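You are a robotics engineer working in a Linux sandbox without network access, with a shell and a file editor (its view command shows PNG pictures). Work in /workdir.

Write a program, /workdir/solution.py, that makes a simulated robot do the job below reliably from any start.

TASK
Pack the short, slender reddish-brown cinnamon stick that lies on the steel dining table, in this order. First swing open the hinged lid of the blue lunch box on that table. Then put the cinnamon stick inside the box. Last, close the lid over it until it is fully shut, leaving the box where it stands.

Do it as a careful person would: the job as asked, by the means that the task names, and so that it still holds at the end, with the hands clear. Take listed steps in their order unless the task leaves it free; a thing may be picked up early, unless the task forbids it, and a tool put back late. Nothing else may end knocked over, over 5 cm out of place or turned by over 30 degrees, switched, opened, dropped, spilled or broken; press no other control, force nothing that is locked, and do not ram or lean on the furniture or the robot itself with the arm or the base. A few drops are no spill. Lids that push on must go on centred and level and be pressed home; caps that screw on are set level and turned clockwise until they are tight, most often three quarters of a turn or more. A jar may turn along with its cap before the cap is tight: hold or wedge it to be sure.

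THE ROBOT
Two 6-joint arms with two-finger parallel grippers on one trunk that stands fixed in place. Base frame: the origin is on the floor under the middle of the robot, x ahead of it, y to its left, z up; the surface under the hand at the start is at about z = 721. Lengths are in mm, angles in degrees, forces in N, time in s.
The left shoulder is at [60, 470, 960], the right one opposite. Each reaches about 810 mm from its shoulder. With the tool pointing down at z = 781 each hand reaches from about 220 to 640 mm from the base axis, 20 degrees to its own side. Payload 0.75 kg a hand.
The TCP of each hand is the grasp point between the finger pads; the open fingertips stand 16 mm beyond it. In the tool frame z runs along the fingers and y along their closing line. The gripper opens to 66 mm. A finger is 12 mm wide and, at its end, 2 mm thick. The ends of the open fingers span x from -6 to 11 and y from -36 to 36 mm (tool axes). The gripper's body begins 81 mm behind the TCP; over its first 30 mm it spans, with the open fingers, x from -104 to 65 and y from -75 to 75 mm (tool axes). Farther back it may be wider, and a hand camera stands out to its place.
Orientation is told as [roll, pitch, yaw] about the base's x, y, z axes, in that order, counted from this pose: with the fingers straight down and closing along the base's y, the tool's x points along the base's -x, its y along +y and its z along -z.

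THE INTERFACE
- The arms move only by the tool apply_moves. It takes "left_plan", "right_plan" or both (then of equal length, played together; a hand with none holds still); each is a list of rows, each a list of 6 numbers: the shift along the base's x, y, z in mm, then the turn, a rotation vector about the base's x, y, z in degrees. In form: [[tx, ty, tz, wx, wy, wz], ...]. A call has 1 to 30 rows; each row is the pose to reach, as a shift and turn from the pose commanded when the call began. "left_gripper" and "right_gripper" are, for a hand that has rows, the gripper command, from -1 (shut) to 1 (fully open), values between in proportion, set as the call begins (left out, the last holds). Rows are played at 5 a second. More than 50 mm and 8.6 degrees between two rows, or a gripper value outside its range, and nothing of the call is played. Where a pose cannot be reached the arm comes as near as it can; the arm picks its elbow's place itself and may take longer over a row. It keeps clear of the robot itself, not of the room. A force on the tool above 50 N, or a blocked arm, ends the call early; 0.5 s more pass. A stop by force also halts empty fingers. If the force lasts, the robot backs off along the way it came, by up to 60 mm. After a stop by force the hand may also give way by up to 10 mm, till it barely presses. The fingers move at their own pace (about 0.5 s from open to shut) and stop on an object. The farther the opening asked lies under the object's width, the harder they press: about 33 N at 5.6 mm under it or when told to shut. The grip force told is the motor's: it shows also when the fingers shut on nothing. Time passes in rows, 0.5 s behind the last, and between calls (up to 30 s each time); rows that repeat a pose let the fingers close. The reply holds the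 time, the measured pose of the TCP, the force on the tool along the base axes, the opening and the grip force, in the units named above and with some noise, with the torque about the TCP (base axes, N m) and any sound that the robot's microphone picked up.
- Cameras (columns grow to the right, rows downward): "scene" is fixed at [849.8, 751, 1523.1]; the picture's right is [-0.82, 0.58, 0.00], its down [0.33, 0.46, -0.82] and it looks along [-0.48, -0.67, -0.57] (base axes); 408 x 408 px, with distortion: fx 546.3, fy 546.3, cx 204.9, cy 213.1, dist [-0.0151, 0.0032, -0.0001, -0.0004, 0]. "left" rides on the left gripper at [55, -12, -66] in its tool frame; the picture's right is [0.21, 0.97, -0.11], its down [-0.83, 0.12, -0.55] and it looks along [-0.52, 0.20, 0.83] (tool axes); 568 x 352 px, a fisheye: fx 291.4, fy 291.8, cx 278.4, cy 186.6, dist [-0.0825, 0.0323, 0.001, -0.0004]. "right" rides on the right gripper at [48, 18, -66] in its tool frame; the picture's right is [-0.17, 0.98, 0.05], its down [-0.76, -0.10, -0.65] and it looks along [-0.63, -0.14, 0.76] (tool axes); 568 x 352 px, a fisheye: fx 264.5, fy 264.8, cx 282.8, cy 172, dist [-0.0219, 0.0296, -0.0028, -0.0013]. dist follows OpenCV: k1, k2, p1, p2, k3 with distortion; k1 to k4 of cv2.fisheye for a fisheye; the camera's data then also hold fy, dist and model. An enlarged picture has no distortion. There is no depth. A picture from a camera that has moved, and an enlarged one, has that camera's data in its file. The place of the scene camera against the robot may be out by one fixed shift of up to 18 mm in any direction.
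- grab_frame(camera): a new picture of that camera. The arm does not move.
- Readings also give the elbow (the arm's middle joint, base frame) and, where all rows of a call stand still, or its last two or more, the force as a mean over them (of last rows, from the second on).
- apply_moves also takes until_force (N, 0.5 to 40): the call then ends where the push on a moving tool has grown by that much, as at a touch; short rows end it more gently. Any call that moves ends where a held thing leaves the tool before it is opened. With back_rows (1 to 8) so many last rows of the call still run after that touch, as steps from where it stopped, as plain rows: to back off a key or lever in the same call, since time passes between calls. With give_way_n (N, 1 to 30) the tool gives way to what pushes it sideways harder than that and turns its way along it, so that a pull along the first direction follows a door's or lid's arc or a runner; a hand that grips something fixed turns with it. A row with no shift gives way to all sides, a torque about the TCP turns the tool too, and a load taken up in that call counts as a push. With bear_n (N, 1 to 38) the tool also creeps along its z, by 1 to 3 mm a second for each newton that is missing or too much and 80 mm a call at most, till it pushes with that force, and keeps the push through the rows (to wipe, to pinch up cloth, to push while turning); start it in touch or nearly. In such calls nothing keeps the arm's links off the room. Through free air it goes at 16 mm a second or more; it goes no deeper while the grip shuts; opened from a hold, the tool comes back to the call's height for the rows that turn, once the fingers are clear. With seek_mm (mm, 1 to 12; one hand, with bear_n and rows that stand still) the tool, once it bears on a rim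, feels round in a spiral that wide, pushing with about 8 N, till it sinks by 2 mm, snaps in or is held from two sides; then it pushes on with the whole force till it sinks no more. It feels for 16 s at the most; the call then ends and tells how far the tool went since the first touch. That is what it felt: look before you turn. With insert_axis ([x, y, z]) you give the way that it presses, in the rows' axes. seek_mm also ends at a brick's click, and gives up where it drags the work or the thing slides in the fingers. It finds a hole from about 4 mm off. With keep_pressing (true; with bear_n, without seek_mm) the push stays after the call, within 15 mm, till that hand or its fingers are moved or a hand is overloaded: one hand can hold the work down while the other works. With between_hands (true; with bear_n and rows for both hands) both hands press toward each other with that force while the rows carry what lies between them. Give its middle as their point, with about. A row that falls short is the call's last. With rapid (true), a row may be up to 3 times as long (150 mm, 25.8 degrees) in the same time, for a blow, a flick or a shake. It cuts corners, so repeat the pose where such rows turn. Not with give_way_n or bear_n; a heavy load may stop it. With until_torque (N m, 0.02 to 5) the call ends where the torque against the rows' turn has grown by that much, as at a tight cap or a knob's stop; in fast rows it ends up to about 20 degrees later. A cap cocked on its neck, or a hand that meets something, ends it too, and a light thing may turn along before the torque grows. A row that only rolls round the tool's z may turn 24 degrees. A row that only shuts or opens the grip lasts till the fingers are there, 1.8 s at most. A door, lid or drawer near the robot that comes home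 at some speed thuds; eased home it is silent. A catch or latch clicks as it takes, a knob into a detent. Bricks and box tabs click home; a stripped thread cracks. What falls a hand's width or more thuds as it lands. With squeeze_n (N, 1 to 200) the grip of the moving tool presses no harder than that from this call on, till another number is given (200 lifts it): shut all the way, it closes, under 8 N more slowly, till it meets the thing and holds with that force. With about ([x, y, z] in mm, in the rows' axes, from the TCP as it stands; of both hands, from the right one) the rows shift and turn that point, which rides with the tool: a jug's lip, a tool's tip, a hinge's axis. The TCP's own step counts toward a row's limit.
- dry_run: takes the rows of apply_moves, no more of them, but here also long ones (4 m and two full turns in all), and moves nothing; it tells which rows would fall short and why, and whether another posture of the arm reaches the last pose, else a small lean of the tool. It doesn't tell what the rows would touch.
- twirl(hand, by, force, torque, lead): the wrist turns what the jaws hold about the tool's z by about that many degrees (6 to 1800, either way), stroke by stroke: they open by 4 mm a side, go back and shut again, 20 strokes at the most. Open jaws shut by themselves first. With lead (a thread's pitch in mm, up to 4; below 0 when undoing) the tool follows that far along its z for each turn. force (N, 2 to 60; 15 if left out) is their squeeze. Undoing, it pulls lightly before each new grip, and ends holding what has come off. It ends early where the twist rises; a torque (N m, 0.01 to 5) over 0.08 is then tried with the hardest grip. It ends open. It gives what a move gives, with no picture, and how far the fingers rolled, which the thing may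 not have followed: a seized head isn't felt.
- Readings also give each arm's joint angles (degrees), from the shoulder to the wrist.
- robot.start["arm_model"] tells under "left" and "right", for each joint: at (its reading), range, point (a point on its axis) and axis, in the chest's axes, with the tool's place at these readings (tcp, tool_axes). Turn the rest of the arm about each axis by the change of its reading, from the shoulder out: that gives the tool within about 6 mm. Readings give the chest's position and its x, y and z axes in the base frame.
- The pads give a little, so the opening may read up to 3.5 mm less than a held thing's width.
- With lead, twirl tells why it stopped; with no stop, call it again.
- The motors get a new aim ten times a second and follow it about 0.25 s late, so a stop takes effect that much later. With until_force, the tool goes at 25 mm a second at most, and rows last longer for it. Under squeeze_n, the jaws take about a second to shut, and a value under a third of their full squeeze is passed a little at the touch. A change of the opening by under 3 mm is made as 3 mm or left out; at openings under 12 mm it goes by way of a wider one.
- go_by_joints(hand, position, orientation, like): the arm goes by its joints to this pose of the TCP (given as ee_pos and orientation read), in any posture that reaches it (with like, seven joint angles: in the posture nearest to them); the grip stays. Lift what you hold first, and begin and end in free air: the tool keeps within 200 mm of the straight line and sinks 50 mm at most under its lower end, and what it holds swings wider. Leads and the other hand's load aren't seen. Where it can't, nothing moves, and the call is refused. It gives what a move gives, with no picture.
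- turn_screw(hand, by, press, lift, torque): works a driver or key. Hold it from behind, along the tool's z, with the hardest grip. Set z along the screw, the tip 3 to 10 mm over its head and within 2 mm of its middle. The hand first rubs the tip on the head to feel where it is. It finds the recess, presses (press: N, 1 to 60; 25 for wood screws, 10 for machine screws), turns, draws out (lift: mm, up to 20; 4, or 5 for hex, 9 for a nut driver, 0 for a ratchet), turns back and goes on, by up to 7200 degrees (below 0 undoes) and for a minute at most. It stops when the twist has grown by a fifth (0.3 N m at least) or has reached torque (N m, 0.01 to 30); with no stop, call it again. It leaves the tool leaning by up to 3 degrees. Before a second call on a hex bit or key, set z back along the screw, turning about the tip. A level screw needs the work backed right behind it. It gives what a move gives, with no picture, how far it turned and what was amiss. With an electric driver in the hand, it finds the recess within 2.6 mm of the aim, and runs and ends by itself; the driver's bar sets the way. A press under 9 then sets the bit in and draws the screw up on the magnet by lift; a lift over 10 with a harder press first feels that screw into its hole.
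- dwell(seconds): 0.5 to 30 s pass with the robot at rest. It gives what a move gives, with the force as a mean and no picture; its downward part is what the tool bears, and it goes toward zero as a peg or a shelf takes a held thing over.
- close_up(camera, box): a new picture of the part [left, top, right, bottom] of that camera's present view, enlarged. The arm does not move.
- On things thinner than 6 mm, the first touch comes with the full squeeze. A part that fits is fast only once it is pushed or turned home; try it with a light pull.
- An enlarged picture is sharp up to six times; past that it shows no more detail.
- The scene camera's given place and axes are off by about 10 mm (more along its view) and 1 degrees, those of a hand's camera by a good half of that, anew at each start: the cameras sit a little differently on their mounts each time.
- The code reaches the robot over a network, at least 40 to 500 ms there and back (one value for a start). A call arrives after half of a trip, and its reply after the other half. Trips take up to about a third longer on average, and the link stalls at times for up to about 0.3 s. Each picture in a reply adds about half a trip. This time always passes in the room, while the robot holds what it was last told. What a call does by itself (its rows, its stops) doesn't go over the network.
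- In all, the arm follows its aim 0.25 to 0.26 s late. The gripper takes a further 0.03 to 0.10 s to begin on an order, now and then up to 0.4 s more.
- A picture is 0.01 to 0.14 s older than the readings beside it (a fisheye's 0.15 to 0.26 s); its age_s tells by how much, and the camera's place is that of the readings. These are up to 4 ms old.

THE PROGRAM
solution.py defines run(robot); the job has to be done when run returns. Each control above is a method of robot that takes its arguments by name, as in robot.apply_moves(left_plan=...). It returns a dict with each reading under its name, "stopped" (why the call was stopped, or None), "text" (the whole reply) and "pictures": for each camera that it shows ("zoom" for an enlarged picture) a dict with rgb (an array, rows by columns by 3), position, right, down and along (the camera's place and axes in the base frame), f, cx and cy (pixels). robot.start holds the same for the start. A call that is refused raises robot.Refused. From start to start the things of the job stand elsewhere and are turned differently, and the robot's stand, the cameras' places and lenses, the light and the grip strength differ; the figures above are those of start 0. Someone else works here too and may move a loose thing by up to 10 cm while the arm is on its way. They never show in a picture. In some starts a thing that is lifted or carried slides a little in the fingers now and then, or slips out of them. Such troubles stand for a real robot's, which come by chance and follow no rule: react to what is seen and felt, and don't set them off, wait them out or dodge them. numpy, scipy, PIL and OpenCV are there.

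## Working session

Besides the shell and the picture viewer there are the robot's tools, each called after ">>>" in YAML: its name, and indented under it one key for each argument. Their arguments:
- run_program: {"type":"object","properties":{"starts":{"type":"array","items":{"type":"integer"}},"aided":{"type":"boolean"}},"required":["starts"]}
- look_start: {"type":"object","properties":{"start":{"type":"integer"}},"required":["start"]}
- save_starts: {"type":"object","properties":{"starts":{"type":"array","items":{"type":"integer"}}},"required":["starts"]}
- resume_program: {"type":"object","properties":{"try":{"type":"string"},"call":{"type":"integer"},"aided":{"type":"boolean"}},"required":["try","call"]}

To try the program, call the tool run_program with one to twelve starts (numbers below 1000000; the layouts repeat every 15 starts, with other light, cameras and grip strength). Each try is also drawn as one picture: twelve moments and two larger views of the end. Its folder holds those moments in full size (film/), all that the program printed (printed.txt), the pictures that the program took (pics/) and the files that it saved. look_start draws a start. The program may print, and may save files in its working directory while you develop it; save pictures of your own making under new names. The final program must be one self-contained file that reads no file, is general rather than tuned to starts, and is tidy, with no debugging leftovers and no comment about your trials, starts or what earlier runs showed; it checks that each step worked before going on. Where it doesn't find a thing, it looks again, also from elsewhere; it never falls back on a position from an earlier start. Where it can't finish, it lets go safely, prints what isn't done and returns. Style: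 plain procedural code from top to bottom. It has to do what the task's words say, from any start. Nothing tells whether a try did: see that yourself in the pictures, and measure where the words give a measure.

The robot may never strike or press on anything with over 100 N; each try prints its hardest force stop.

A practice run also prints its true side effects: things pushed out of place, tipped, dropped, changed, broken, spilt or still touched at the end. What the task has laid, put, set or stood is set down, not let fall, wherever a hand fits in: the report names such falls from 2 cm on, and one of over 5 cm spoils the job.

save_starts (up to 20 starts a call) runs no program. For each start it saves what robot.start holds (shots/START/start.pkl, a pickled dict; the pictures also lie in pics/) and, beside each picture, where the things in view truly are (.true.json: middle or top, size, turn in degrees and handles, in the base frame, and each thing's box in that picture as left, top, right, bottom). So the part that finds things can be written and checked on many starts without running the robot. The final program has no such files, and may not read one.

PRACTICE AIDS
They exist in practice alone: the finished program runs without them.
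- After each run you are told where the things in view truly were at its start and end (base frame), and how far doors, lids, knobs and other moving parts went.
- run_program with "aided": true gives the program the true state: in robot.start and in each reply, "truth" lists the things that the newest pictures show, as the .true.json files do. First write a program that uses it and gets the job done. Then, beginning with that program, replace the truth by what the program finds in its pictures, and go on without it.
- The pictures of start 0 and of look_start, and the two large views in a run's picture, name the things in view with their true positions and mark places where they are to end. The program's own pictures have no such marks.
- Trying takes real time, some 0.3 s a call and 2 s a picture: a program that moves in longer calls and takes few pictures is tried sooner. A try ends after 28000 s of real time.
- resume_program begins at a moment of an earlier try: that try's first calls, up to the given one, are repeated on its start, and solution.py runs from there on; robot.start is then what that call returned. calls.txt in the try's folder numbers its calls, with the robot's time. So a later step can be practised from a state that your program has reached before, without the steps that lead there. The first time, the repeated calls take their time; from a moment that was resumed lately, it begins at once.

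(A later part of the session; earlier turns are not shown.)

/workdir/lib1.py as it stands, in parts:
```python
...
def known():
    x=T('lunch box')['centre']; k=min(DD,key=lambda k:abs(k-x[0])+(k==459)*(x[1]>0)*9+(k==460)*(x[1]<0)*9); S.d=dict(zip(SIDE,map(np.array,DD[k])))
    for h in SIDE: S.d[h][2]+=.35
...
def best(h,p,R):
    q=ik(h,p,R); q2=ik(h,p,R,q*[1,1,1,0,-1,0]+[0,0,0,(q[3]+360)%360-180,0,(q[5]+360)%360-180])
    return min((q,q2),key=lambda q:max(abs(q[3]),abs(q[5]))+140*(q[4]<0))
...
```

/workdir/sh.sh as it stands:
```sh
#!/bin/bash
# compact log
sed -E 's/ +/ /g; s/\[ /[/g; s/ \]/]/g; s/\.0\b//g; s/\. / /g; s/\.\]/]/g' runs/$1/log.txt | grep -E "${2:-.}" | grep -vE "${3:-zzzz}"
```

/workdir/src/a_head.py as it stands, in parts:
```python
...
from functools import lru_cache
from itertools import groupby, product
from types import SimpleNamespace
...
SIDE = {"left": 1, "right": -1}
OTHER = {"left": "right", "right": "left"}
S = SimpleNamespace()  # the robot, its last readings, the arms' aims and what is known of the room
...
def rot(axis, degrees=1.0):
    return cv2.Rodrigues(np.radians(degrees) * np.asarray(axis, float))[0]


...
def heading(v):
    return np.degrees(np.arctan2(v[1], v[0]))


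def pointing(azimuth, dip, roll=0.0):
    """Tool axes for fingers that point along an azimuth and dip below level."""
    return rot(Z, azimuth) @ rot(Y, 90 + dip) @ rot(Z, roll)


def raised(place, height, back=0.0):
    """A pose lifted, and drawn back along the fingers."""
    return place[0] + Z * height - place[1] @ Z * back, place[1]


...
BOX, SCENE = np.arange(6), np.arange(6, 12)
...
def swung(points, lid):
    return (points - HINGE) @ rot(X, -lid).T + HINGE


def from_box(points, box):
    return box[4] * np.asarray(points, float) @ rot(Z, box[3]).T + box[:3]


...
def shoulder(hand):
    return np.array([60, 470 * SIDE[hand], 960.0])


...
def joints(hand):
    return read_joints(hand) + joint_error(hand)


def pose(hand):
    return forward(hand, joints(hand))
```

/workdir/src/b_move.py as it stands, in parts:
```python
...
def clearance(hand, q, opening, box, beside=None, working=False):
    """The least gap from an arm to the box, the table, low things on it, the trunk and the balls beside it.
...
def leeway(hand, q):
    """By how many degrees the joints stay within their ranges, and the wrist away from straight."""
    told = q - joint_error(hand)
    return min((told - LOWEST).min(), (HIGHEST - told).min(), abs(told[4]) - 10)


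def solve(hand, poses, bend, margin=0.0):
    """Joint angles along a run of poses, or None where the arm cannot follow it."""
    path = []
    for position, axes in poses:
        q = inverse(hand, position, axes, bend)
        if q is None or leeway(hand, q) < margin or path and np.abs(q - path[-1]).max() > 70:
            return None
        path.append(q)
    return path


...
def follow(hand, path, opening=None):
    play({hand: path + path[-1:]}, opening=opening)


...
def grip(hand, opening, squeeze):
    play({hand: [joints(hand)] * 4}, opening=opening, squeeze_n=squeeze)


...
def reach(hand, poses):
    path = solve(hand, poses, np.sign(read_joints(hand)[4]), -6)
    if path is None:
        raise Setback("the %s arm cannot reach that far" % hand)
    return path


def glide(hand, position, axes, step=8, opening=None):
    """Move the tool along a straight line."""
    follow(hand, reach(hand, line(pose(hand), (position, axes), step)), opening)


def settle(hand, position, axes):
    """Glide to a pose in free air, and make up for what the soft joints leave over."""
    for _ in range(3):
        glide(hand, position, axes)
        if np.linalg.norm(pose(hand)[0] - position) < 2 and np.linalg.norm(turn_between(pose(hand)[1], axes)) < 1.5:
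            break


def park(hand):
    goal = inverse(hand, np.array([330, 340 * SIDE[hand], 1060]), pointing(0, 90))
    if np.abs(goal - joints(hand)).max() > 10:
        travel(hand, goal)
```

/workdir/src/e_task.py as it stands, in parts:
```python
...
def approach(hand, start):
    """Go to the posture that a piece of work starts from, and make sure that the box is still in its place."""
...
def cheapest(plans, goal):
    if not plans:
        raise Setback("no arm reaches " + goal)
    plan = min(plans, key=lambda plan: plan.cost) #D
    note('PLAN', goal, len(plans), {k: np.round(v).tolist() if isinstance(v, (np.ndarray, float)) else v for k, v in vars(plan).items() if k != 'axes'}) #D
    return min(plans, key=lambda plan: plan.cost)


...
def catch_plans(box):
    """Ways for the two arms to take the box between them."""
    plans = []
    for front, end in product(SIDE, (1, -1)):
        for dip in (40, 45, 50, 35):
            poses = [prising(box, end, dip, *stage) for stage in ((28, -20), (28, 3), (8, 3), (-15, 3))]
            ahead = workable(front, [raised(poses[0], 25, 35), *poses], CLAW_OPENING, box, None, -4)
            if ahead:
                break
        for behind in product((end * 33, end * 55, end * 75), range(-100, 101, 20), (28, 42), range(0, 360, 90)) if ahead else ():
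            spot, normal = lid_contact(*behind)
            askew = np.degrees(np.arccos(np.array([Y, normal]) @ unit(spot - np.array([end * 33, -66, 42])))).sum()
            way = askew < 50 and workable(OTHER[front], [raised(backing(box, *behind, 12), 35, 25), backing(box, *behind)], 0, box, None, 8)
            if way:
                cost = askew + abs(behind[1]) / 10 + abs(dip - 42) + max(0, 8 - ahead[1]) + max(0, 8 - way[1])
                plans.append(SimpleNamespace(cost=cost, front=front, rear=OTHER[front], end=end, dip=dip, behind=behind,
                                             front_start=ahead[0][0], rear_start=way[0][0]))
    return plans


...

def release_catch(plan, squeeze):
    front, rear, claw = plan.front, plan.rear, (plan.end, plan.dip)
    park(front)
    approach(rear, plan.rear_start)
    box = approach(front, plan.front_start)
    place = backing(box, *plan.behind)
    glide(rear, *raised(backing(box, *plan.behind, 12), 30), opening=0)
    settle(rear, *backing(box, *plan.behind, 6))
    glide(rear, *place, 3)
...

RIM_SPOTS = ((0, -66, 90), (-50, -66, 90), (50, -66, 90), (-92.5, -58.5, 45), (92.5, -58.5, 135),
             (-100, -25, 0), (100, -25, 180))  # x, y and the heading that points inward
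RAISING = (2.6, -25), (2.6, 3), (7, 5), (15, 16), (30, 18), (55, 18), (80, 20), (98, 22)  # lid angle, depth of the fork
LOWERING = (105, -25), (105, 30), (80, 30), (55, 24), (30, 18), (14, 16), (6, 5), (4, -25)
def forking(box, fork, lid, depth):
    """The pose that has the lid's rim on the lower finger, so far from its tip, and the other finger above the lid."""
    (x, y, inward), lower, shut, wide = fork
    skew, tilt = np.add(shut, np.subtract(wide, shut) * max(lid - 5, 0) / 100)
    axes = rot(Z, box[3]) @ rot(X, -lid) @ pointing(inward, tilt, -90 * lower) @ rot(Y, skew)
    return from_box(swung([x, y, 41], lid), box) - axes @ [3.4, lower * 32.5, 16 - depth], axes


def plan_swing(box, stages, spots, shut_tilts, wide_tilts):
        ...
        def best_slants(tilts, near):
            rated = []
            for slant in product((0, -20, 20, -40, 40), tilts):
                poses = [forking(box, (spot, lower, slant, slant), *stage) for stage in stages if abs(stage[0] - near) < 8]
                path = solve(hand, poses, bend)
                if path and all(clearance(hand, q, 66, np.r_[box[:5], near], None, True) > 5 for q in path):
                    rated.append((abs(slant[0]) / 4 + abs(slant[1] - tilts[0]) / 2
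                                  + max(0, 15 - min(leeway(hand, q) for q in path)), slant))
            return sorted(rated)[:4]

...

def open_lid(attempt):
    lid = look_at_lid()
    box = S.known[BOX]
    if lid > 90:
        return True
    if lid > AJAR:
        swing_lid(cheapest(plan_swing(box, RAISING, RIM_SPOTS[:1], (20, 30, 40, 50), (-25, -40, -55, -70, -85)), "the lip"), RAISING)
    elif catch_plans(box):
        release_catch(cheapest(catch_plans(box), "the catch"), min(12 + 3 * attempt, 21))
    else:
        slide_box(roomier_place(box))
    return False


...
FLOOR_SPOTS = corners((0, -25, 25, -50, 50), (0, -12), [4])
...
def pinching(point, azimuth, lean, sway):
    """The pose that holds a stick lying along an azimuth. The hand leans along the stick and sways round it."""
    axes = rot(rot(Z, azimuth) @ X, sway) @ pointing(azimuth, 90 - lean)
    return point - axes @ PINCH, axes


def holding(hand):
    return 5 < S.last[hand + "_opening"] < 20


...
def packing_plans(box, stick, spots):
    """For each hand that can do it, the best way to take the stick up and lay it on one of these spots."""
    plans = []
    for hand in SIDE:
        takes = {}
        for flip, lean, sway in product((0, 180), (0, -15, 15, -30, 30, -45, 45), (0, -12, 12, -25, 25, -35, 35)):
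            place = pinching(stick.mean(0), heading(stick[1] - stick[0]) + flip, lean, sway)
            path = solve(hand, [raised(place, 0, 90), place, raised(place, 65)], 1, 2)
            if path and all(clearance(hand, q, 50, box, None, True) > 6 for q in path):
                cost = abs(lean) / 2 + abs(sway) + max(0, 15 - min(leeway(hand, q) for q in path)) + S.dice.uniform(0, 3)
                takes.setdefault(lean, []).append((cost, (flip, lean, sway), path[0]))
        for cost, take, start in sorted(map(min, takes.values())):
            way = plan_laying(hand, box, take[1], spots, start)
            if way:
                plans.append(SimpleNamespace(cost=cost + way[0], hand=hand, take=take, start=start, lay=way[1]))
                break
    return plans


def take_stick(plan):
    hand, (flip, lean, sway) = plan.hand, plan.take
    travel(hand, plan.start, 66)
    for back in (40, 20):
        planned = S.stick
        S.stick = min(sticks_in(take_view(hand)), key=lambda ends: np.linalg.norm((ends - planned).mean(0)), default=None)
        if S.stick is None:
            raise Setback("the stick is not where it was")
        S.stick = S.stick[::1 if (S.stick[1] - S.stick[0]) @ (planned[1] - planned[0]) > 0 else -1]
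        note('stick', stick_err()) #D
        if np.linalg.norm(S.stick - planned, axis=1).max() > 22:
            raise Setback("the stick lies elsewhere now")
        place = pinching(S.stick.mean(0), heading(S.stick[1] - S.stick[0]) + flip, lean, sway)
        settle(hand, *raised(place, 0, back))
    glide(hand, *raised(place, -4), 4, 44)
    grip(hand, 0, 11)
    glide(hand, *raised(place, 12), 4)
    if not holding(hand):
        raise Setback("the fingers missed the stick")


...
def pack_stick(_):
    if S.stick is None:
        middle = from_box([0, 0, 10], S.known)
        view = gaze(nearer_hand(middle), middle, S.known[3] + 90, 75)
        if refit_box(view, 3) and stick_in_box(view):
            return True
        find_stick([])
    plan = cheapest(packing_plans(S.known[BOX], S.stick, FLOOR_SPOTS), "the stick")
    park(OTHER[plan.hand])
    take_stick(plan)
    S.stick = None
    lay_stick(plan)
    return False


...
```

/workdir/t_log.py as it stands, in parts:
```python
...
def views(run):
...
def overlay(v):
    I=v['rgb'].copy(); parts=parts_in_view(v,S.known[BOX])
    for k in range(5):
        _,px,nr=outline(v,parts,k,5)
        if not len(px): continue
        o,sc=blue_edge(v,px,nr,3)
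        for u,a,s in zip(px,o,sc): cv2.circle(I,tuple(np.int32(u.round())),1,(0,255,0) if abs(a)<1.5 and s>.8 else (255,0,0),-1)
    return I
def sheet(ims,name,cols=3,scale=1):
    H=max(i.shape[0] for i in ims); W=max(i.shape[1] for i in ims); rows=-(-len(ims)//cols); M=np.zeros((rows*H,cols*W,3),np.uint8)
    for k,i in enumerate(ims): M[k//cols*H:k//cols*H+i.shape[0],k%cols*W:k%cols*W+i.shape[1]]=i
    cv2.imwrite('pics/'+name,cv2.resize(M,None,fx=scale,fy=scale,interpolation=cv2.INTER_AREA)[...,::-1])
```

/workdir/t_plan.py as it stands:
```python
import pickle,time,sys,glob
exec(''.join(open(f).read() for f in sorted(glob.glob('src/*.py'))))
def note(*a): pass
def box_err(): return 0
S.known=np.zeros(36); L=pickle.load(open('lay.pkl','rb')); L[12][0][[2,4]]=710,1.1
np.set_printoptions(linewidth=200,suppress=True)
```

View /workdir/runs/042_start0/film.png

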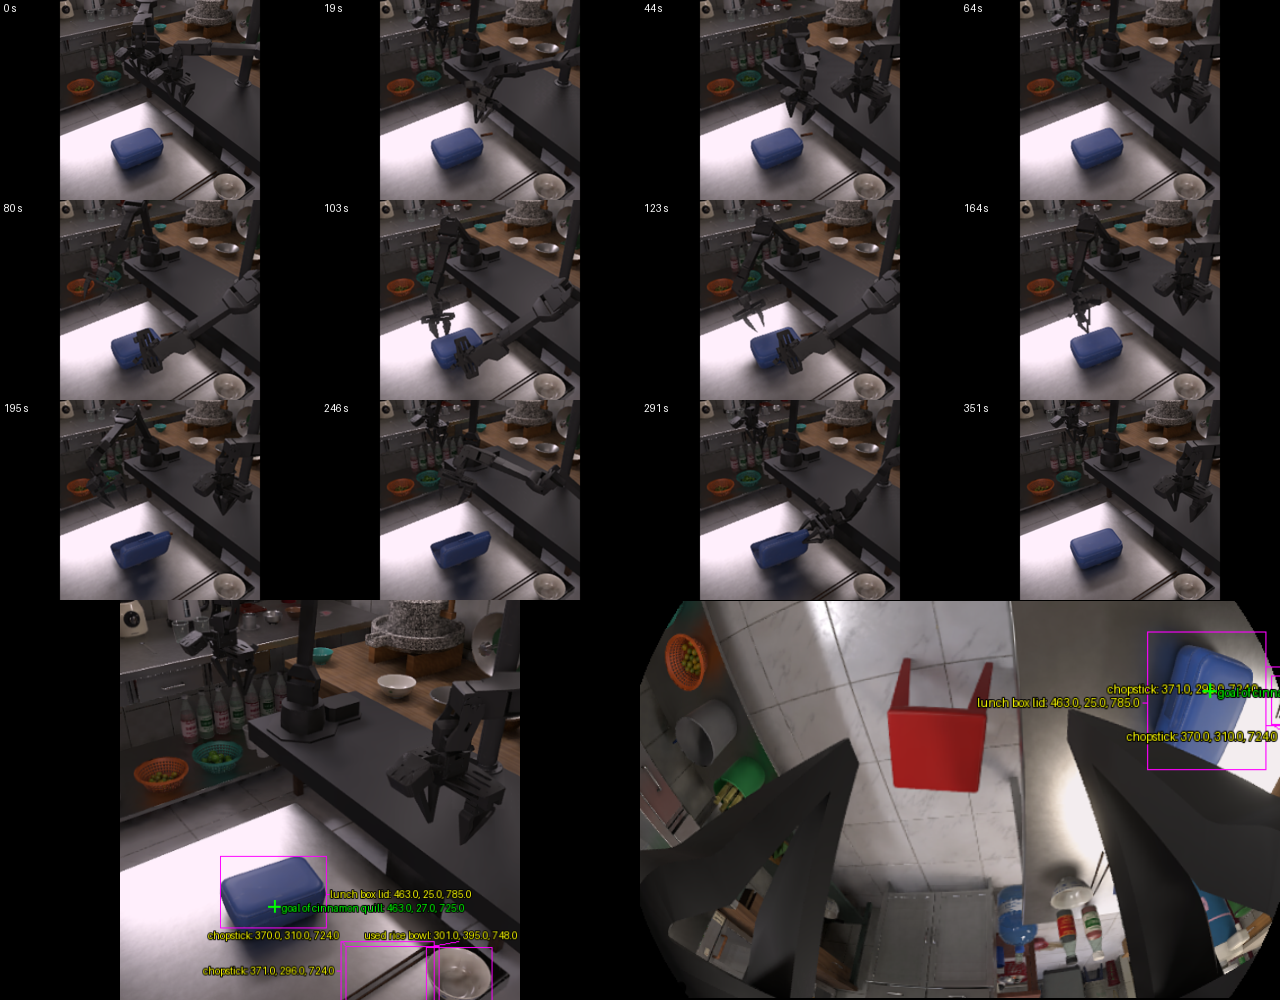

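```bash
cd /workdir && ./sh.sh 042_start8 'stick|SETB|PLAN' 'gaze/' | cut -c1-150 | head -12; cat > t_v.py <<'EOF'
from t_log import *
ims=[]; ks=list(map(int,sys.argv[2:]))
for k,v,T in views(sys.argv[1]):
    print(k,end=' ')
    if k in ks: ims.append(overlay(v))
if ims: sheet(ims,'a.png',3 if len(ims)>4 else 2)
EOF
python3 t_v.py 042_start8
```

```text
stick [-0.6 1.5 -5.7]
PLAN the catch 69 {'cost': 17, 'front': 'left', 'rear': 'right', 'end': 1, 'dip': 35, 'behind': (33, -20, 42, 270), 'front_start': [62, 36, 111, 15, -
PLAN the catch 74 {'cost': 17, 'front': 'left', 'rear': 'right', 'end': 1, 'dip': 35, 'behind': (33, -20, 42, 0), 'front_start': [60, 36, 111, 4, -27,
PLAN the catch 79 {'cost': 17, 'front': 'left', 'rear': 'right', 'end': 1, 'dip': 35, 'behind': (33, -20, 42, 0), 'front_start': [57, 36, 111, -8, -27
PLAN the lip 45 {'cost': 23, 'hand': 'right', 'fork': ((0, -66, 90), 1, (-20, 40), (-20, -25)), 'start': [70, 47, 72, -55, 71, 39]}
PLAN the stick 1 {'cost': 5, 'hand': 'right', 'take': (180, 0, 0), 'start': [66, 40, 76, -0, 64, 106], 'lay': (array([25., -12., 10]), 30, 0, 0)}
#153 take_stick/travel r [267 -13 815] e [-2.7 -5.8 -9.1] q [66 40 76 -1 66 110] d5 0.53 F [-7 -16 2] 65.9 T [480 -88 -137 105] 0 [268, -7, 730]
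SETBACK pack_stick the stick is not where it was
stick [6.5 0.9 -4.7]
PLAN the stick 1 {'cost': 7, 'hand': 'right', 'take': (180, 0, 0), 'start': [65, 40, 75, -0, 65, 110], 'lay': (array([25., -12., 10]), 30, 0, 0)}
#162 take_stick/travel r [275 -11 826] e [-2.2 -2.6 1] q [65 39 77 1 65 113] d5 -0.03 F [1 4 5] 65.9 T [480 -88 -137 105] 0 [268, -7, 730]
SETBACK pack_stick the stick is not where it was
3 4 5 7 10 12 13 16 18 20 21 25 29 33 64 68 72 100 104 108 136 139 151 154 158 159 161 163 167 168 170 172 176 177 179 181 185 186 188 190 194 195 197 199 203 204 206 208 212 213 215 217 221 236 239 244 259 262 271 274 282 
```

```bash
cd /workdir && python3 t_v.py 042_start8 151 154 163 217 221 236 239 244 262 >/dev/null; ./sh.sh 042_start8 'release_catch|LID|check|settle' | sed -E 's/ q \[[^]]*\]//g; s/release_catch//; s/ d5 [^ ]*//g' | head -64 | cut -c1-170
```

```text
check left True 0.91 [1.5 2.7 -5.2 -0.5 -0.6 0.7] [-0.2 0.5 0.1 -0.6 0.6 1.6]
LID 0.73 -0
check right True 0.99 [0.7 3.3 -4.3 -0.7 -0.9 0.5] [0.3 0.4 0.1 -0.1 -1.4 -2.4]
check left True 0.78 [2.6 1.2 -3.4 -0.3 -0.9 -0] [-0.1 0.5 0.3 -0.5 0.4 2.6]
#34 /glide r [511 -169 818] e [-2.4 0.4 0.5] F [2 0 4] 0 T [459 -79 -126 -0] 0 
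#35 settle/glide r [508 -166 787] e [-0.5 -0.7 0.2] F [4 0 3] 0 T [459 -79 -126 -0] 0 
#36 /glide r [502 -163 781] e [-0.6 -1.2 -4.1] F [26 9 -8] 0 T [459 -79 -126 -0] 0 
#37 /glide l [356 -41 769] e [-0.9 0 -2.3] F [-9 13 8] 32 T [459 -79 -126 -0] 0 
#38 settle/glide l [368 -46 771] e [1.6 1.1 -0.7] F [-7 15 8] 32 T [459 -79 -126 -0] 0 
#39 settle/glide l [364 -49 772] e [-1.7 -1.9 0.5] F [2 -4 3] 32 T [459 -79 -126 -0] 0 
#40 settle/glide l [367 -47 772] e [1.3 0.1 0.2] F [4 -6 0] 32 T [459 -79 -126 -0] 0 
#41 /glide l [372 -54 767] e [-4.3 0.7 -4.8] F [-12 17 9] 32 T [461 -80 -126 -0] 0 
#42 /bear l [375 -55 770] e [-0.8 -0.9 -1.8] F [-21 20 4] 32.4 r [506 -164 789] e [3 -2.8 3.3] F [27 -2 -3] 0 T [464 -83 -128 -0] 0 
#43 /bear l [374 -57 769] e [-1.3 -1.9 -2.8] F [-20 21 -3] 32.4 r [505 -166 790] e [2.5 -4 4.4] F [9 -12 0] 0 T [465 -83 -128 -0] 0 
#44 /bear l [374 -57 770] e [-1.2 -1.6 -2.8] F [-20 21 -1] 32 r [506 -166 790] e [2.6 -4.1 4.4] F [23 -7 -2] 0 T [465 -83 -128 -0] 0 
#45 /bear l [374 -56 769] e [-0.3 0.2 -3.4] F [-18 23 7] 32 r [505 -166 790] e [2.5 -4 4.4] F [24 -5 -2] 0 T [467 -81 -127 0] 0 
#46 /bear l [375 -55 769] e [0.7 1.4 -3.9] F [-18 24 8] 32 r [505 -165 790] e [2.4 -3.8 4.4] F [23 -6 -2] 0 T [467 -80 -127 0.1] 0 
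#47 /bear l [373 -57 771] e [-0.9 0 -2] F [-21 27 9] 32.4 r [505 -165 790] e [2.4 -3.8 4.4] F [23 -5 -1] 0 T [466 -80 -127 0.1] 2 
#48 /bear l [373 -58 772] e [-1.1 -0.9 -0.5] F [-21 27 12] 32.4 r [506 -166 790] e [2.7 -4.2 4.4] F [24 -7 -2] 0 T [466 -81 -127 0.1] 3 
#49 /bear l [371 -60 775] e [-2.4 -2.5 2.3] F [-21 28 11] 32.4 r [506 -166 790] e [3 -4.7 4.4] F [24 -7 -1] 0 T [465 -82 -127 0.2] 6 
#50 /bear l [370 -61 777] e [-3 -3.6 4.3] F [-22 28 11] 32.4 r [506 -167 790] e [3.4 -5.5 4.4] F [24 -7 -1] 0 T [465 -83 -127 0.2] 8 
#51 /bear l [375 -55 768] e [2.2 3.2 -4.7] F [-17 28 7] 32 r [506 -166 790] e [2.8 -4.2 4.4] F [22 -6 -2] 0 T [467 -82 -129 0] 1 
#52 /bear l [376 -54 766] e [2.9 3.9 -6.2] F [-17 29 7] 32 r [506 -166 790] e [2.8 -4.1 4.4] F [23 -6 -2] 0 T [467 -82 -129 0] 1 
#53 /bear l [376 -54 766] e [3.6 4.7 -6.1] F [-18 31 7] 32 r [506 -166 790] e [2.7 -4.1 4.4] F [22 -6 -1] 0 T [467 -82 -129 0] 1 
#54 /bear l [376 -54 766] e [3.7 4.8 -6.2] F [-17 30 7] 32 r [506 -166 790] e [2.7 -4.1 4.4] F [22 -7 0] 0 T [466 -82 -129 0] 2 
#55 /bear l [374 -56 767] e [2.1 3.2 -5] F [-5 13 4] 32 r [507 -165 792] e [3.6 -3 6.6] F [-12 -5 -1] 0 T [465 -83 -129 0] 2 
#56 /glide l [358 -44 771] e [3.7 1.1 -1.7] F [7 -17 -11] 32 T [464 -82 -130 -0] 0 
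#57 /glide l [357 -45 810] e [-0.1 -1.2 -0.8] F [5 -17 -11] 32 T [464 -82 -130 -0] 0 
#58 /glide r [525 -185 837] e [1.4 0 -1.9] F [-4 0 -8] 0 T [464 -82 -130 -0] 0 
check left True 0.95 [0.7 2.7 -4 0.3 -0.9 0.5] [-0.1 0.4 0.3 -0.7 0.2 2.4]
LID 0.5 -0
check right True 0.95 [1.4 3.7 -3.7 0.3 -0.9 0.6] [0.3 0.3 0 -0.2 -1.3 -3]
check left True 0.69 [3.1 1.4 -3.1 0.4 -0.9 0.3] [-0.2 0.5 0.4 -0.5 0.3 2.6]
#73 /glide r [516 -171 820] e [-0.2 0.6 -0.2] F [5 0 4] 0 T [464 -82 -130 -0] 0 
#74 settle/glide r [510 -167 791] e [-0.9 -0 1.4] F [6 1 3] 0 T [464 -82 -130 -0] 0 
#75 /glide r [506 -164 787] e [0.5 -0.3 -0.8] F [13 4 -2] 0 T [464 -82 -130 -0] 0 
#76 /glide l [365 -35 770] e [-0.4 2.2 -1.7] F [-10 12 8] 32 T [464 -82 -130 -0] 0 
#77 settle/glide l [374 -44 771] e [0.9 0.2 -0.7] F [-9 13 7] 32 T [464 -82 -130 -0] 0 
#78 /glide l [379 -52 768] e [-3.7 0.6 -4.2] F [-14 18 7] 32 T [467 -84 -130 -0] 0 
#79 /bear l [381 -54 770] e [-2.3 -1.9 -2.4] F [-23 28 5] 32.4 r [509 -168 787] e [3 -5.2 -1.7] F [29 -4 -3] 0 T [469 -86 -131 -0] 0 
#80 /bear l [381 -56 768] e [-0.8 -2.4 -4.2] F [-23 23 -4] 32.4 r [510 -170 788] e [3.8 -7.3 -0.5] F [32 -9 -1] 0 T [471 -87 -130 -0] 0 
#81 /bear l [381 -56 768] e [-0.9 -2.4 -4.5] F [-21 20 -4] 32.4 r [510 -170 788] e [3.8 -7.3 -0.5] F [32 -9 -1] 0 T [471 -87 -130 -0] 0 
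#82 /bear l [381 -55 768] e [-0.5 -1.5 -4.5] F [-20 22 1] 32 r [510 -170 788] e [3.8 -7.3 -0.5] F [32 -9 -1] 0 T [471 -87 -130 -0] 0 
#83 /bear l [382 -54 768] e [0.5 0.1 -4.5] F [-21 27 8] 32.4 r [509 -170 788] e [3.6 -7.1 -0.5] F [30 -8 -2] 0 T [471 -86 -131 0.1] 0 
#84 /bear l [380 -56 770] e [-0.6 -1.2 -3] F [-23 29 8] 32.8 r [509 -170 788] e [3.6 -7.1 -0.6] F [32 -8 -2] 0 T [470 -86 -130 0.1] 2 
#85 /bear l [379 -57 772] e [-1.1 -2.4 -1] F [-23 31 12] 32.8 r [510 -171 788] e [3.9 -7.6 -0.5] F [32 -8 -2] 0 T [470 -87 -130 0.1] 3 
#86 /bear l [378 -59 775] e [-2.2 -3.8 1.7] F [-26 32 12] 32.8 r [510 -172 788] e [4.6 -8.7 -0.6] F [32 -10 -2] 0 T [469 -88 -130 0.1] 6 
#87 /bear l [377 -61 777] e [-3.2 -5.4 3.9] F [-25 32 13] 32.8 r [511 -172 788] e [4.8 -9.2 -0.5] F [33 -11 0] 0 T [469 -89 -130 0.2] 8 
#88 /bear l [377 -62 779] e [-3.3 -6.4 5.7] F [-25 33 13] 32.8 r [511 -174 788] e [5.7 -10.7 -0.3] F [32 -11 -1] 0 T [469 -90 -130 0.3] 10 
#89 /bear l [382 -56 771] e [2.4 -0 -1.9] F [-20 28 8] 31.7 r [510 -173 788] e [4.6 -9.3 -0.7] F [30 -11 -2] 0 T [472 -88 -132 0] 3 
#90 /bear l [383 -56 770] e [3.4 0.8 -3.1] F [-21 31 8] 32 r [510 -173 788] e [4.6 -9.3 -0.7] F [30 -10 -1] 0 T [472 -87 -132 0] 3 
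#91 /bear l [383 -55 769] e [4.2 1.9 -3.4] F [-21 32 9] 32 r [510 -173 788] e [4.6 -9.3 -0.7] F [30 -10 -1] 0 T [473 -87 -132 0] 3 
#92 /bear l [381 -56 769] e [1.5 1.3 -4] F [-6 14 3] 32 r [510 -171 788] e [4.4 -7.4 0] F [-6 -7 -2] 0 T [470 -87 -132 0] 3 
#93 /glide l [365 -42 771] e [3.4 -0.1 -1.3] F [7 -17 -11] 32 T [467 -83 -133 -0] 0 
#94 /glide l [365 -44 810] e [0.4 -1.3 -0.9] F [6 -15 -11] 32 T [467 -83 -133 -0] 0 
#95 /glide r [525 -188 834] e [-0.3 -0.9 -7.8] F [-4 0 -8] 0 T [466 -83 -133 -0] 0 
check left True 0.97 [2.1 2 -3.5 -0.1 -0.9 0.7] [-0.2 0.4 0.3 -0.7 0.2 2.4]
LID 0.68 -0
check right True 0.92 [1.8 2.5 -3.2 -0.4 -0.9 0.6] [0.2 0.3 0 -0.2 -1.2 -3]
check left True 0.79 [3.1 0.3 -2.9 -0.2 -0.9 0.3] [-0.2 0.4 0.4 -0.6 0.2 2.4]
#109 /glide r [512 -176 820] e [0.3 0.5 -0.1] F [5 0 5] 0 T [466 -83 -133 -0] 0 
#110 settle/glide r [506 -172 790] e [-1.5 0.1 0.7] F [6 0 3] 0 T [466 -83 -133 -0] 0 
#111 /glide r [503 -168 787] e [-0 -0.3 -1.1] F [19 5 -7] 0 T [466 -83 -133 -0] 0 
#112 /glide l [369 -32 769] e [-1.2 1.3 -2.7] F [-7 13 7] 32 T [466 -83 -133 -0] 0 
```

View /workdir/pics/a.png

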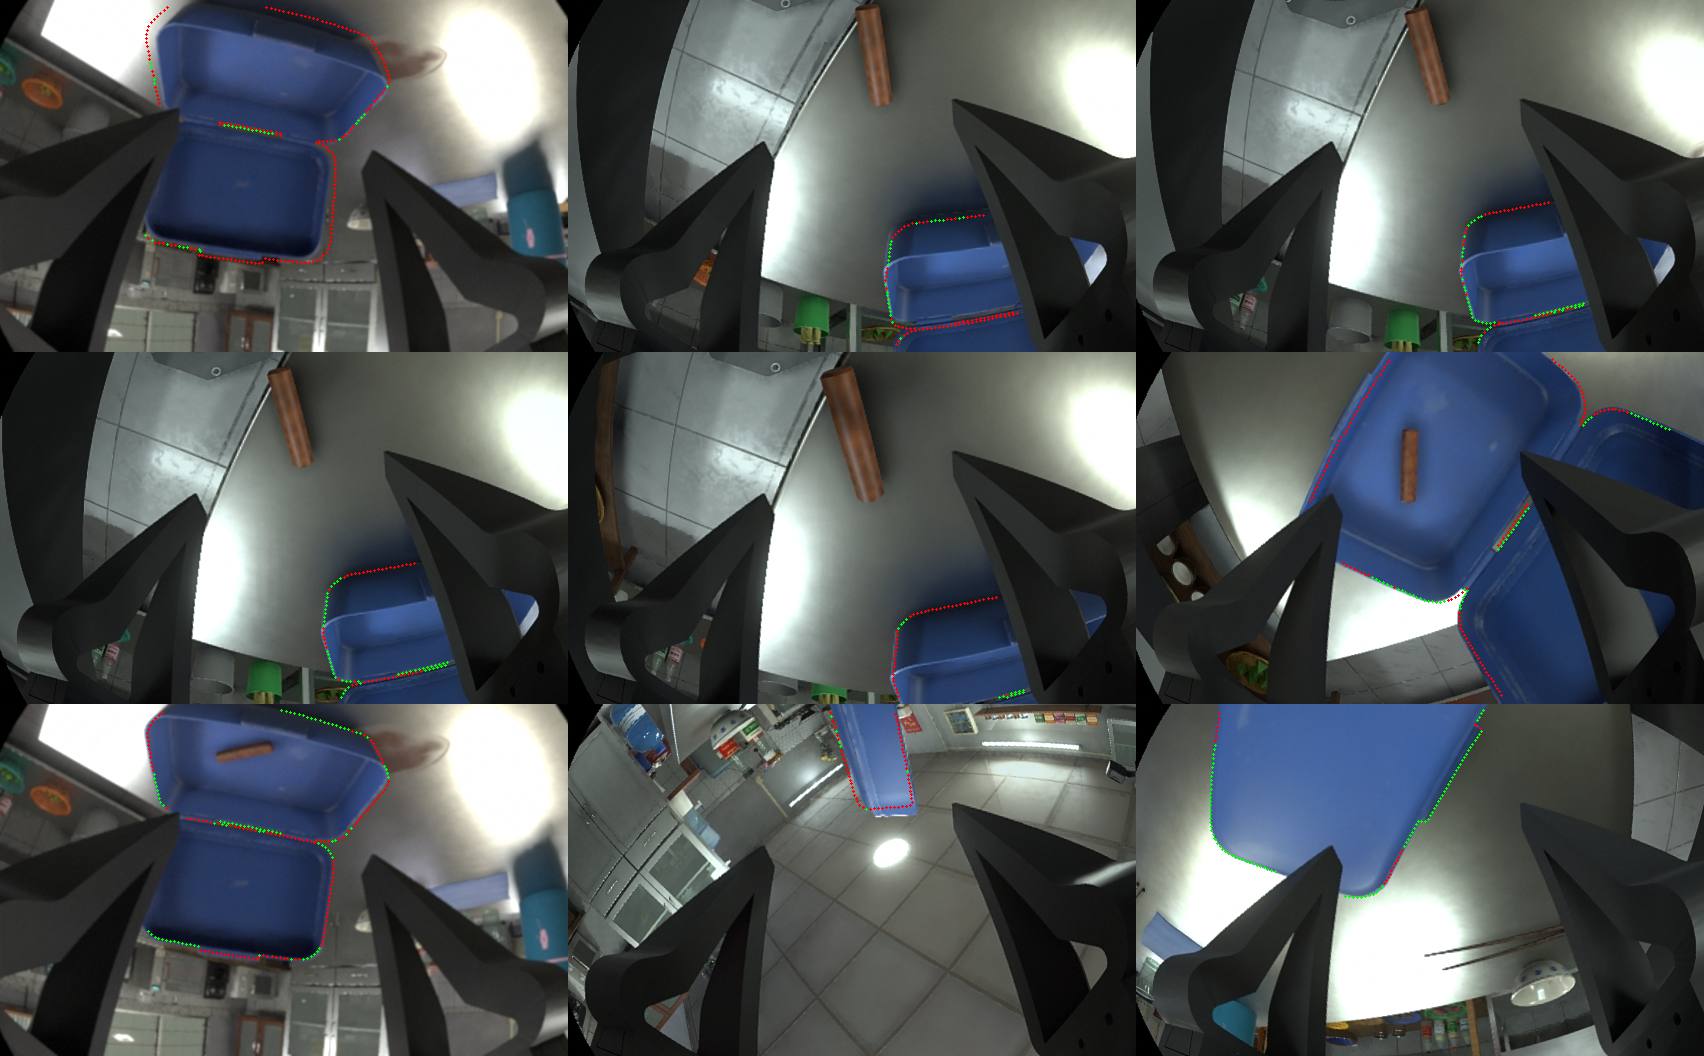

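```bash
cd /workdir && python3 - <<'EOF'
s=open('src/b_move.py').read()
s=s.replace("[joints(hand)] * 4}","[joints(hand)] * 14}")
open('src/b_move.py','w').write(s)
s=open('src/e_task.py').read()
s=s.replace("for dip in (40, 45, 50, 35):","for dip in (45, 50, 40, 55):").replace("abs(dip - 42)","abs(dip - 46)")
s=s.replace("(80, 20), (98, 22)","(72, 20), (90, 22)")
s=s.replace('''def holding(hand):''','''def sighting(place, distance):
    """A pose drawn back along its camera's line of sight."""
    return place[0] + place[1] @ [.55, 0, -1] * distance, place[1]


def holding(hand):''')
s=s.replace("[raised(place, 0, 90), place, raised(place, 65)]","[sighting(place, 90), place, raised(place, 65)]")
s=s.replace('''    for back in (40, 20):''','''    for distance in (40, 20):''').replace('''        settle(hand, *raised(place, 0, back))
''','''        glide(hand, *sighting(place, distance))
    settle(hand, *raised(place, 16))
''')
open('src/e_task.py','w').write(s)
EOF
cat > t_d.py <<'EOF'
from t_plan import *
S.dice=np.random.default_rng(0)
box,stick=L[10]; box=np.r_[box[:5],105.]; S.stick=stick=np.array(stick); print(box,stick)
for hand in SIDE:
  for flip, lean, sway in product((0, 180), (0, -15, 15, -30, 30, -45, 45), (0, -12, 12, -25, 25, -35, 35)):
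    place = pinching(stick.mean(0), heading(stick[1] - stick[0]) + flip, lean, sway)
    path = solve(hand, [sighting(place, 90), place, raised(place, 65)], 1, -20)
    if path and hand=='right': print(hand,flip,lean,sway,[round(clearance(hand, q, 50, box, None, True)) for q in path],[round(leeway(hand,q)) for q in path],path[1].round())
box,stick=L[4]; S.stick=None
for nud in ((0,0,0),(-21,0,7),(-15,0,-10)):
  b=np.r_[box[:5],105.]+[nud[0],nud[1],0,nud[2],0,0]; print(nud)
  for hand,spot,lower,bend,skew,tilt in product(SIDE,RIM_SPOTS+((-100,10,0),(100,10,180)),(1,-1),(1,-1),(0,-20,20,-40,40),(0,-10,-20)):
    path=solve(hand,[forking(b,(spot,lower,(skew,tilt),(skew,tilt)),*st) for st in LOWERING[:2]],bend)
    if path and bend==1 and lower==1 and not skew: print(hand,spot,lower,bend,skew,tilt,[round(clearance(hand, q, 66, b, None, True)) for q in path],[round(leeway(hand,q)) for q in path],path[1].round())
EOF
python3 t_d.py
```

```text
[ 546.         -139.          726.          -48.13478424    1.125       105.        ] [[439.14151441  83.45043437 732.        ]
 [398.85848559  44.54956563 732.        ]]
right 0 -15 -12 [37, 8, 50] [-3, -5, -3] [  53.   65.   45.   11.   54. -175.]
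right 0 -15 -25 [16, 15, 46] [-8, -3, -7] [ 49.  65.  48.  29.  52. 173.]
right 0 -15 -35 [-4, 4, 41] [-2, 1, 1] [ 46.  67.  48.  42.  54. 165.]
right 0 -30 0 [71, -25, 40] [11, 11, 13] [  58.   57.   65.  -15.   29. -154.]
right 0 -30 -12 [58, -20, 34] [-6, -6, -3] [  55.   56.   68.   12.   24. -176.]
right 0 -30 12 [70, -31, 34] [17, 8, 15] [  62.   60.   60.  -32.   38. -143.]
right 0 -30 -25 [37, -17, 27] [8, 11, 4] [ 50.  57.  70.  45.  26. 157.]
right 0 -30 25 [53, -38, 25] [9, 3, 11] [  66.   65.   53.  -44.   49. -139.]
right 0 -30 -35 [31, -15, 21] [20, 9, 18] [ 47.  59.  70.  64.  31. 142.]
right 0 -30 35 [33, -44, 14] [-1, -2, 6] [  69.   70.   46.  -51.   58. -139.]
right 0 -45 0 [37, -53, 3] [5, 1, 4] [ 60.  55.  79. -77.  11. -92.]
right 0 -45 12 [30, -52, -2] [17, 11, 15] [  63.   57.   75.  -75.   22. -100.]
right 0 -45 -25 [18, -50, -6] [5, 3, 1] [ 53.  55.  82. 120.  13.  84.]
right 0 -45 25 [18, -48, -6] [21, 8, 17] [  66.   60.   71.  -76.   34. -107.]
right 0 -45 -35 [17, -45, -9] [15, 12, 10] [ 50.  56.  82. 118.  22.  90.]
right 0 -45 35 [7, -51, -9] [15, 5, 14] [  69.   63.   66.  -78.   43. -112.]
right 180 15 0 [66, 10, 52] [24, -2, 4] [57. 70. 34. -4. 62. 14.]
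right 180 15 12 [56, 13, 47] [26, 1, 7] [53. 67. 40. 11. 56.  6.]
right 180 15 25 [43, 15, 40] [25, 1, 8] [49. 67. 44. 28. 54. -5.]
right 180 15 35 [25, 5, 21] [22, -1, 7] [ 46.  69.  44.  41.  56. -14.]
right 180 30 0 [24, -3, 36] [13, 10, 17] [ 58.  58.  63. -14.  31.  25.]
right 180 30 -12 [17, -10, 30] [24, 7, 14] [ 62.  61.  58. -31.  40.  35.]
right 180 30 12 [17, 2, 30] [6, 11, 18] [54. 57. 66. 11. 26.  5.]
right 180 30 -25 [6, -22, 22] [22, 2, 10] [ 66.  66.  50. -43.  51.  39.]
right 180 30 25 [6, 5, 22] [12, 10, 18] [ 50.  58.  68.  43.  27. -21.]
right 180 30 -35 [-8, -30, 13] [16, -3, 5] [ 68.  71.  42. -50.  60.  39.]
right 180 30 35 [12, 4, 18] [21, 9, 17] [ 47.  59.  68.  62.  32. -35.]
right 180 45 0 [-22, -21, 14] [6, 2, 5] [ 60.  55.  77. -71.  12.  82.]
right 180 45 -12 [-29, -22, 8] [15, 11, 15] [ 63.  57.  74. -72.  23.  76.]
right 180 45 -25 [-37, -31, 2] [23, 8, 16] [ 66.  60.  69. -74.  35.  70.]
right 180 45 25 [-19, -19, 8] [12, 2, 1] [ 52.  55.  81. 114.  12. -91.]
right 180 45 -35 [-44, -38, 1] [19, 4, 13] [ 69.  64.  64. -76.  43.  66.]
right 180 45 35 [-21, -17, 5] [21, 12, 10] [ 50.  56.  81. 115.  22. -87.]
(0, 0, 0)
(-21, 0, 7)
left (-100, -25, 0) 1 1 0 -20 [-23, -20] [9, 1] [ 21.  67.  56. 113.  51.  65.]
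(-15, 0, -10)
right (92.5, -58.5, 135) 1 1 0 -10 [79, 33] [13, 3] [ 19.  65.  27.  40.  67. -57.]
right (92.5, -58.5, 135) 1 1 0 -20 [70, 36] [24, 14] [ 21.  54.  48.  37.  50. -59.]
right (100, -25, 180) 1 1 0 -10 [13, 12] [11, 6] [  15.   62.   67.  114.   60. -120.]
right (100, -25, 180) 1 1 0 -20 [17, 15] [18, 11] [  17.   57.   77.  125.   52. -130.]
right (100, 10, 180) 1 1 0 -10 [-22, -2] [7, 2] [  16.   66.   67.  116.   61. -124.]
right (100, 10, 180) 1 1 0 -20 [-16, 2] [13, 7] [  18.   61.   77.  129.   55. -134.]
```

```bash
cd /workdir && python3 - <<'EOF'
s=open('src/e_task.py').read()
a=s.index('RIM_SPOTS = '); b=s.index('def open_lid')
s=s[:a]+'''# A swing's stages are the lid's angle and how deep its rim lies in the fork. Spots on the rim are x, y and the
# heading that points inward. Tilts are those of the fingers against the lid, the best first; the fork's gap follows them.
RAISING = SimpleNamespace(
    stages=[(2.6, -20), (2.6, 3), (7, 5), (15, 16), (30, 18), (55, 18), (72, 20), (90, 22)],
    spots=[(0, -66, 90)], shut_tilts=(20, 30, 40, 50), wide_tilts=(-30, -45, -60, -75, -90), gaps=(66, 66, 66))
LOWERING = SimpleNamespace(
    stages=[(105, -20), (105, 32), (80, 32), (55, 24), (30, 18), (14, 16), (7, 5), (5, -20)],
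    spots=[(0, -66, 90), (-50, -66, 90), (50, -66, 90), (-92.5, -58.5, 45), (92.5, -58.5, 135), (-100, -25, 0), (100, -25, 180)],
    shut_tilts=(20, 30, 40), wide_tilts=(0, 12, -12, -24, -35), gaps=(32, 44, 66))


def slant_at(fork, lid):
    return np.add(fork.shut, np.subtract(fork.wide, fork.shut) * max(lid - 5, 0) / 100)


def fork_gap(fork, lid):
    return np.interp(slant_at(fork, lid)[1], (-35, 0, 40), fork.gaps)


def forking(box, fork, lid, depth):
    """The pose that has the lid's rim on the lower finger, so far from its tip, and the other finger above the lid."""
    (x, y, inward), (skew, tilt) = fork.spot, slant_at(fork, lid)
    axes = rot(Z, box[3]) @ rot(X, -lid) @ pointing(inward, tilt, -90 * fork.lower) @ rot(Y, skew)
    return from_box(swung([x, y, 41], lid), box) - axes @ [3.4, fork.lower * fork_gap(fork, lid) / 2, 16 - depth], axes


def swing_plans(box, swing):
    """Ways for a fork to go along with the lid. It may turn on the rim between shut and wide open."""
    lids = np.array([lid for lid, _ in swing.stages[:1] + swing.stages + swing.stages[-1:]])
    plans = []
    for hand, spot, lower, bend in product(SIDE, swing.spots, (1, -1), (1, -1)):
        def best_forks(slants, part):
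            forks = []
            for shut, wide in slants:
                fork = SimpleNamespace(hand=hand, spot=spot, lower=lower, shut=shut, wide=wide, gaps=swing.gaps)
                poses = [forking(box, fork, *stage) for stage in swing.stages]
                path = solve(hand, compress([raised(poses[0], 10, 40), *poses, raised(poses[-1], 10, 40)], part), bend)
                if path and all(clearance(hand, q, 66, np.r_[box[:5], lid], None, True) > 5 for q, lid in zip(path, lids[part])):
                    askew = np.abs([shut[0] / 2, wide[0] / 2, shut[1] - swing.shut_tilts[0], wide[1] - swing.wide_tilts[0]])
                    fork.start, fork.cost = path[0], askew.sum() / 2 + tightness(hand, path) + S.dice.uniform(0, 3)
                    forks.append(fork)
            return sorted(forks, key=lambda fork: fork.cost)[:4]

        shuts, wides = (list(product((0, -20, 20, -40, 40), tilts)) for tilts in (swing.shut_tilts, swing.wide_tilts))
        shuts = [fork.shut for fork in best_forks(product(shuts, wides[:1]), lids < 10)]
        wides = [fork.wide for fork in best_forks(product(shuts[:1], wides), lids > 85)]
        plans += best_forks(product(shuts, wides), lids > 0)
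    return plans


def swing_lid(swing):
    fork = cheapest(swing_plans(S.known[BOX], swing), "the lid's rim")
    park(OTHER[fork.hand])
    box = approach(fork.hand, fork.start)
    settle(fork.hand, *forking(box, fork, *swing.stages[0]))
    for k, (first, second) in enumerate(zip(swing.stages, swing.stages[1:])):
        steps = np.linspace(first, second, int(np.abs(np.subtract(first, second)).max() / 2.5) + 3)[1:]
        follow(fork.hand, reach(fork.hand, [forking(box, fork, *step) for step in steps]), fork_gap(fork, second[0]) if k else 66)
        S.known[5] = second[0]
    glide(fork.hand, *raised(pose(fork.hand), 10, 40))


'''+s[b:]
import re
s=re.sub(r'swing_lid\(cheapest\(plan_swing\(box, RAISING.*','swing_lid(RAISING)',s)
s=re.sub(r'swing_lid\(cheapest\(plan_swing\(S.known\[BOX\], LOWERING.*','swing_lid(LOWERING)',s)
s=s.replace("max(0, 15 - min(leeway(hand, q) for q in path))","tightness(hand, path)")
s=s.replace("(0, -15, 15, -30, 30, -45, 45), (0, -12, 12, -25, 25, -35, 35)","range(-40, 41, 10), (0, -12, 12, -24, 24, -35, 35)")
s=s.replace('''    plan = cheapest(packing_plans(S.known[BOX], S.stick, FLOOR_SPOTS), "the stick")
''','''    box = S.known[BOX]
    plan = cheapest(packing_plans(box, S.stick, FLOOR_SPOTS) or packing_plans(box, S.stick, handover_spots(box)), "the stick")
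''')
s=s.replace('''def take_stick(plan):''','''def handover_spots(box):
    """Spots on the table beside the box (in its frame) that both arms reach best."""
    spots = [rot(Z, angle) @ X * 185 for angle in range(0, 360, 10)]
    return sorted(spots, key=lambda spot: max(np.linalg.norm(from_box(spot, box) - shoulder(hand)) for hand in SIDE)
                  + 10 * max(0, 280 - from_box(spot, box)[0]))[:5]


def take_stick(plan):''')
open('src/e_task.py','w').write(s)
s=open('src/b_move.py').read()
s=s.replace('''def solve(hand''','''def tightness(hand, path):
    return max(0, 15 - min(leeway(hand, q) for q in path))


def solve(hand''')
open('src/b_move.py','w').write(s)
EOF
cat > t_all.py <<'EOF'
from t_plan import *
import t_plan
t_plan.note=lambda *a: print('   ',*a)
S.dice=np.random.default_rng(0); rng=np.random.default_rng(1)
N={4:(-21,0,7),6:(51,0,-11),7:(-17,-66,11),9:(-19,19,12),14:(-21,0,7)}
def c(P): return round(min(p.cost for p in P)) if P else '--'
for k in map(int,sys.argv[1:]) if sys.argv[1:] else range(15):
    box0,stick=L[k]; n=N.get(k,(0,0,0)); box0=np.r_[box0[:5],0.]+[n[0],n[1],0,n[2],0,0]; out=[]; t=time.time()
    for j in range(4):
        box=box0+(j>0)*rng.normal(size=6)*[10,10,2,4,.01,0]; S.stick=np.array(stick)
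        r=[c(catch_plans(box)),c(swing_plans(box,RAISING))]
        box[5]=105; r.append(c(packing_plans(box,S.stick,FLOOR_SPOTS))); S.stick=None; r.append(c(swing_plans(box,LOWERING))); out.append(' '.join(map(str,r)))
    print(k,' | '.join(out),round(time.time()-t),flush=True)
EOF
(python3 t_all.py 0 1 2 3 4 5 6 > /tmp/a.txt & python3 t_all.py 7 8 9 10 11 12 13 14 > /tmp/b.txt; wait; cat /tmp/a.txt /tmp/b.txt)
```

```text
Traceback (most recent call last):
  File "/workdir/t_all.py", line 11, in <module>
    r=[c(catch_plans(box)),c(swing_plans(box,RAISING))]
                             ~~~~~~~~~~~^^^^^^^^^^^^^
  File "<string>", line 1078, in swing_plans
  File "<string>", line 1070, in best_forks
NameError: name 'compress' is not defined. Did you mean: 'suppress'?
Traceback (most recent call last):
  File "/workdir/t_all.py", line 11, in <module>
    r=[c(catch_plans(box)),c(swing_plans(box,RAISING))]
                             ~~~~~~~~~~~^^^^^^^^^^^^^
  File "<string>", line 1078, in swing_plans
  File "<string>", line 1070, in best_forks
NameError: name 'compress' is not defined. Did you mean: 'suppress'?
```

```bash
cd /workdir && sed -i 's/from itertools import groupby/from itertools import compress, groupby/' src/a_head.py; export OMP_NUM_THREADS=1; (python3 t_all.py 0 1 2 3 4 5 6 > /tmp/a.txt & python3 t_all.py 7 8 9 10 11 12 13 14 > /tmp/b.txt; wait; cat /tmp/a.txt /tmp/b.txt)
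```

```text
0 9 23 15 17 | 9 24 12 15 | 9 21 16 16 | 9 19 14 16 13
1 16 44 21 11 | 15 -- 21 13 | 21 46 19 10 | 20 46 18 12 12
2 15 28 12 8 | 16 32 14 6 | 14 23 9 6 | 15 29 14 11 12
3 19 25 22 14 | 18 25 20 15 | 20 28 25 14 | 20 28 24 15 10
4 51 25 26 29 | 46 26 24 25 | 58 32 28 30 | 46 24 27 27 12
5 29 12 17 8 | 23 15 17 6 | 24 13 18 7 | 30 16 17 7 19
6 29 11 12 8 | 25 5 13 11 | -- 15 14 11 | 34 12 12 12 17
7 -- 6 4 6 | -- 5 3 6 | -- 6 4 6 | 23 5 2 6 14
8 30 9 4 6 | 21 10 6 5 | 22 7 6 8 | 28 6 6 5 15
9 14 40 15 11 | 21 39 15 11 | 22 37 15 16 | 13 37 16 12 12
10 33 20 31 18 | 34 16 32 18 | 34 25 34 13 | 35 25 34 13 13
11 9 17 -- 17 | 9 19 -- 17 | 10 23 -- 17 | 9 16 63 17 13
12 31 26 13 12 | 31 23 12 10 | 32 26 13 9 | 31 23 12 15 13
13 40 6 3 20 | 42 7 6 24 | 32 7 5 17 | 30 8 4 14 13
14 16 21 2 30 | 17 25 3 25 | 14 20 3 20 | 16 20 2 28 12
```

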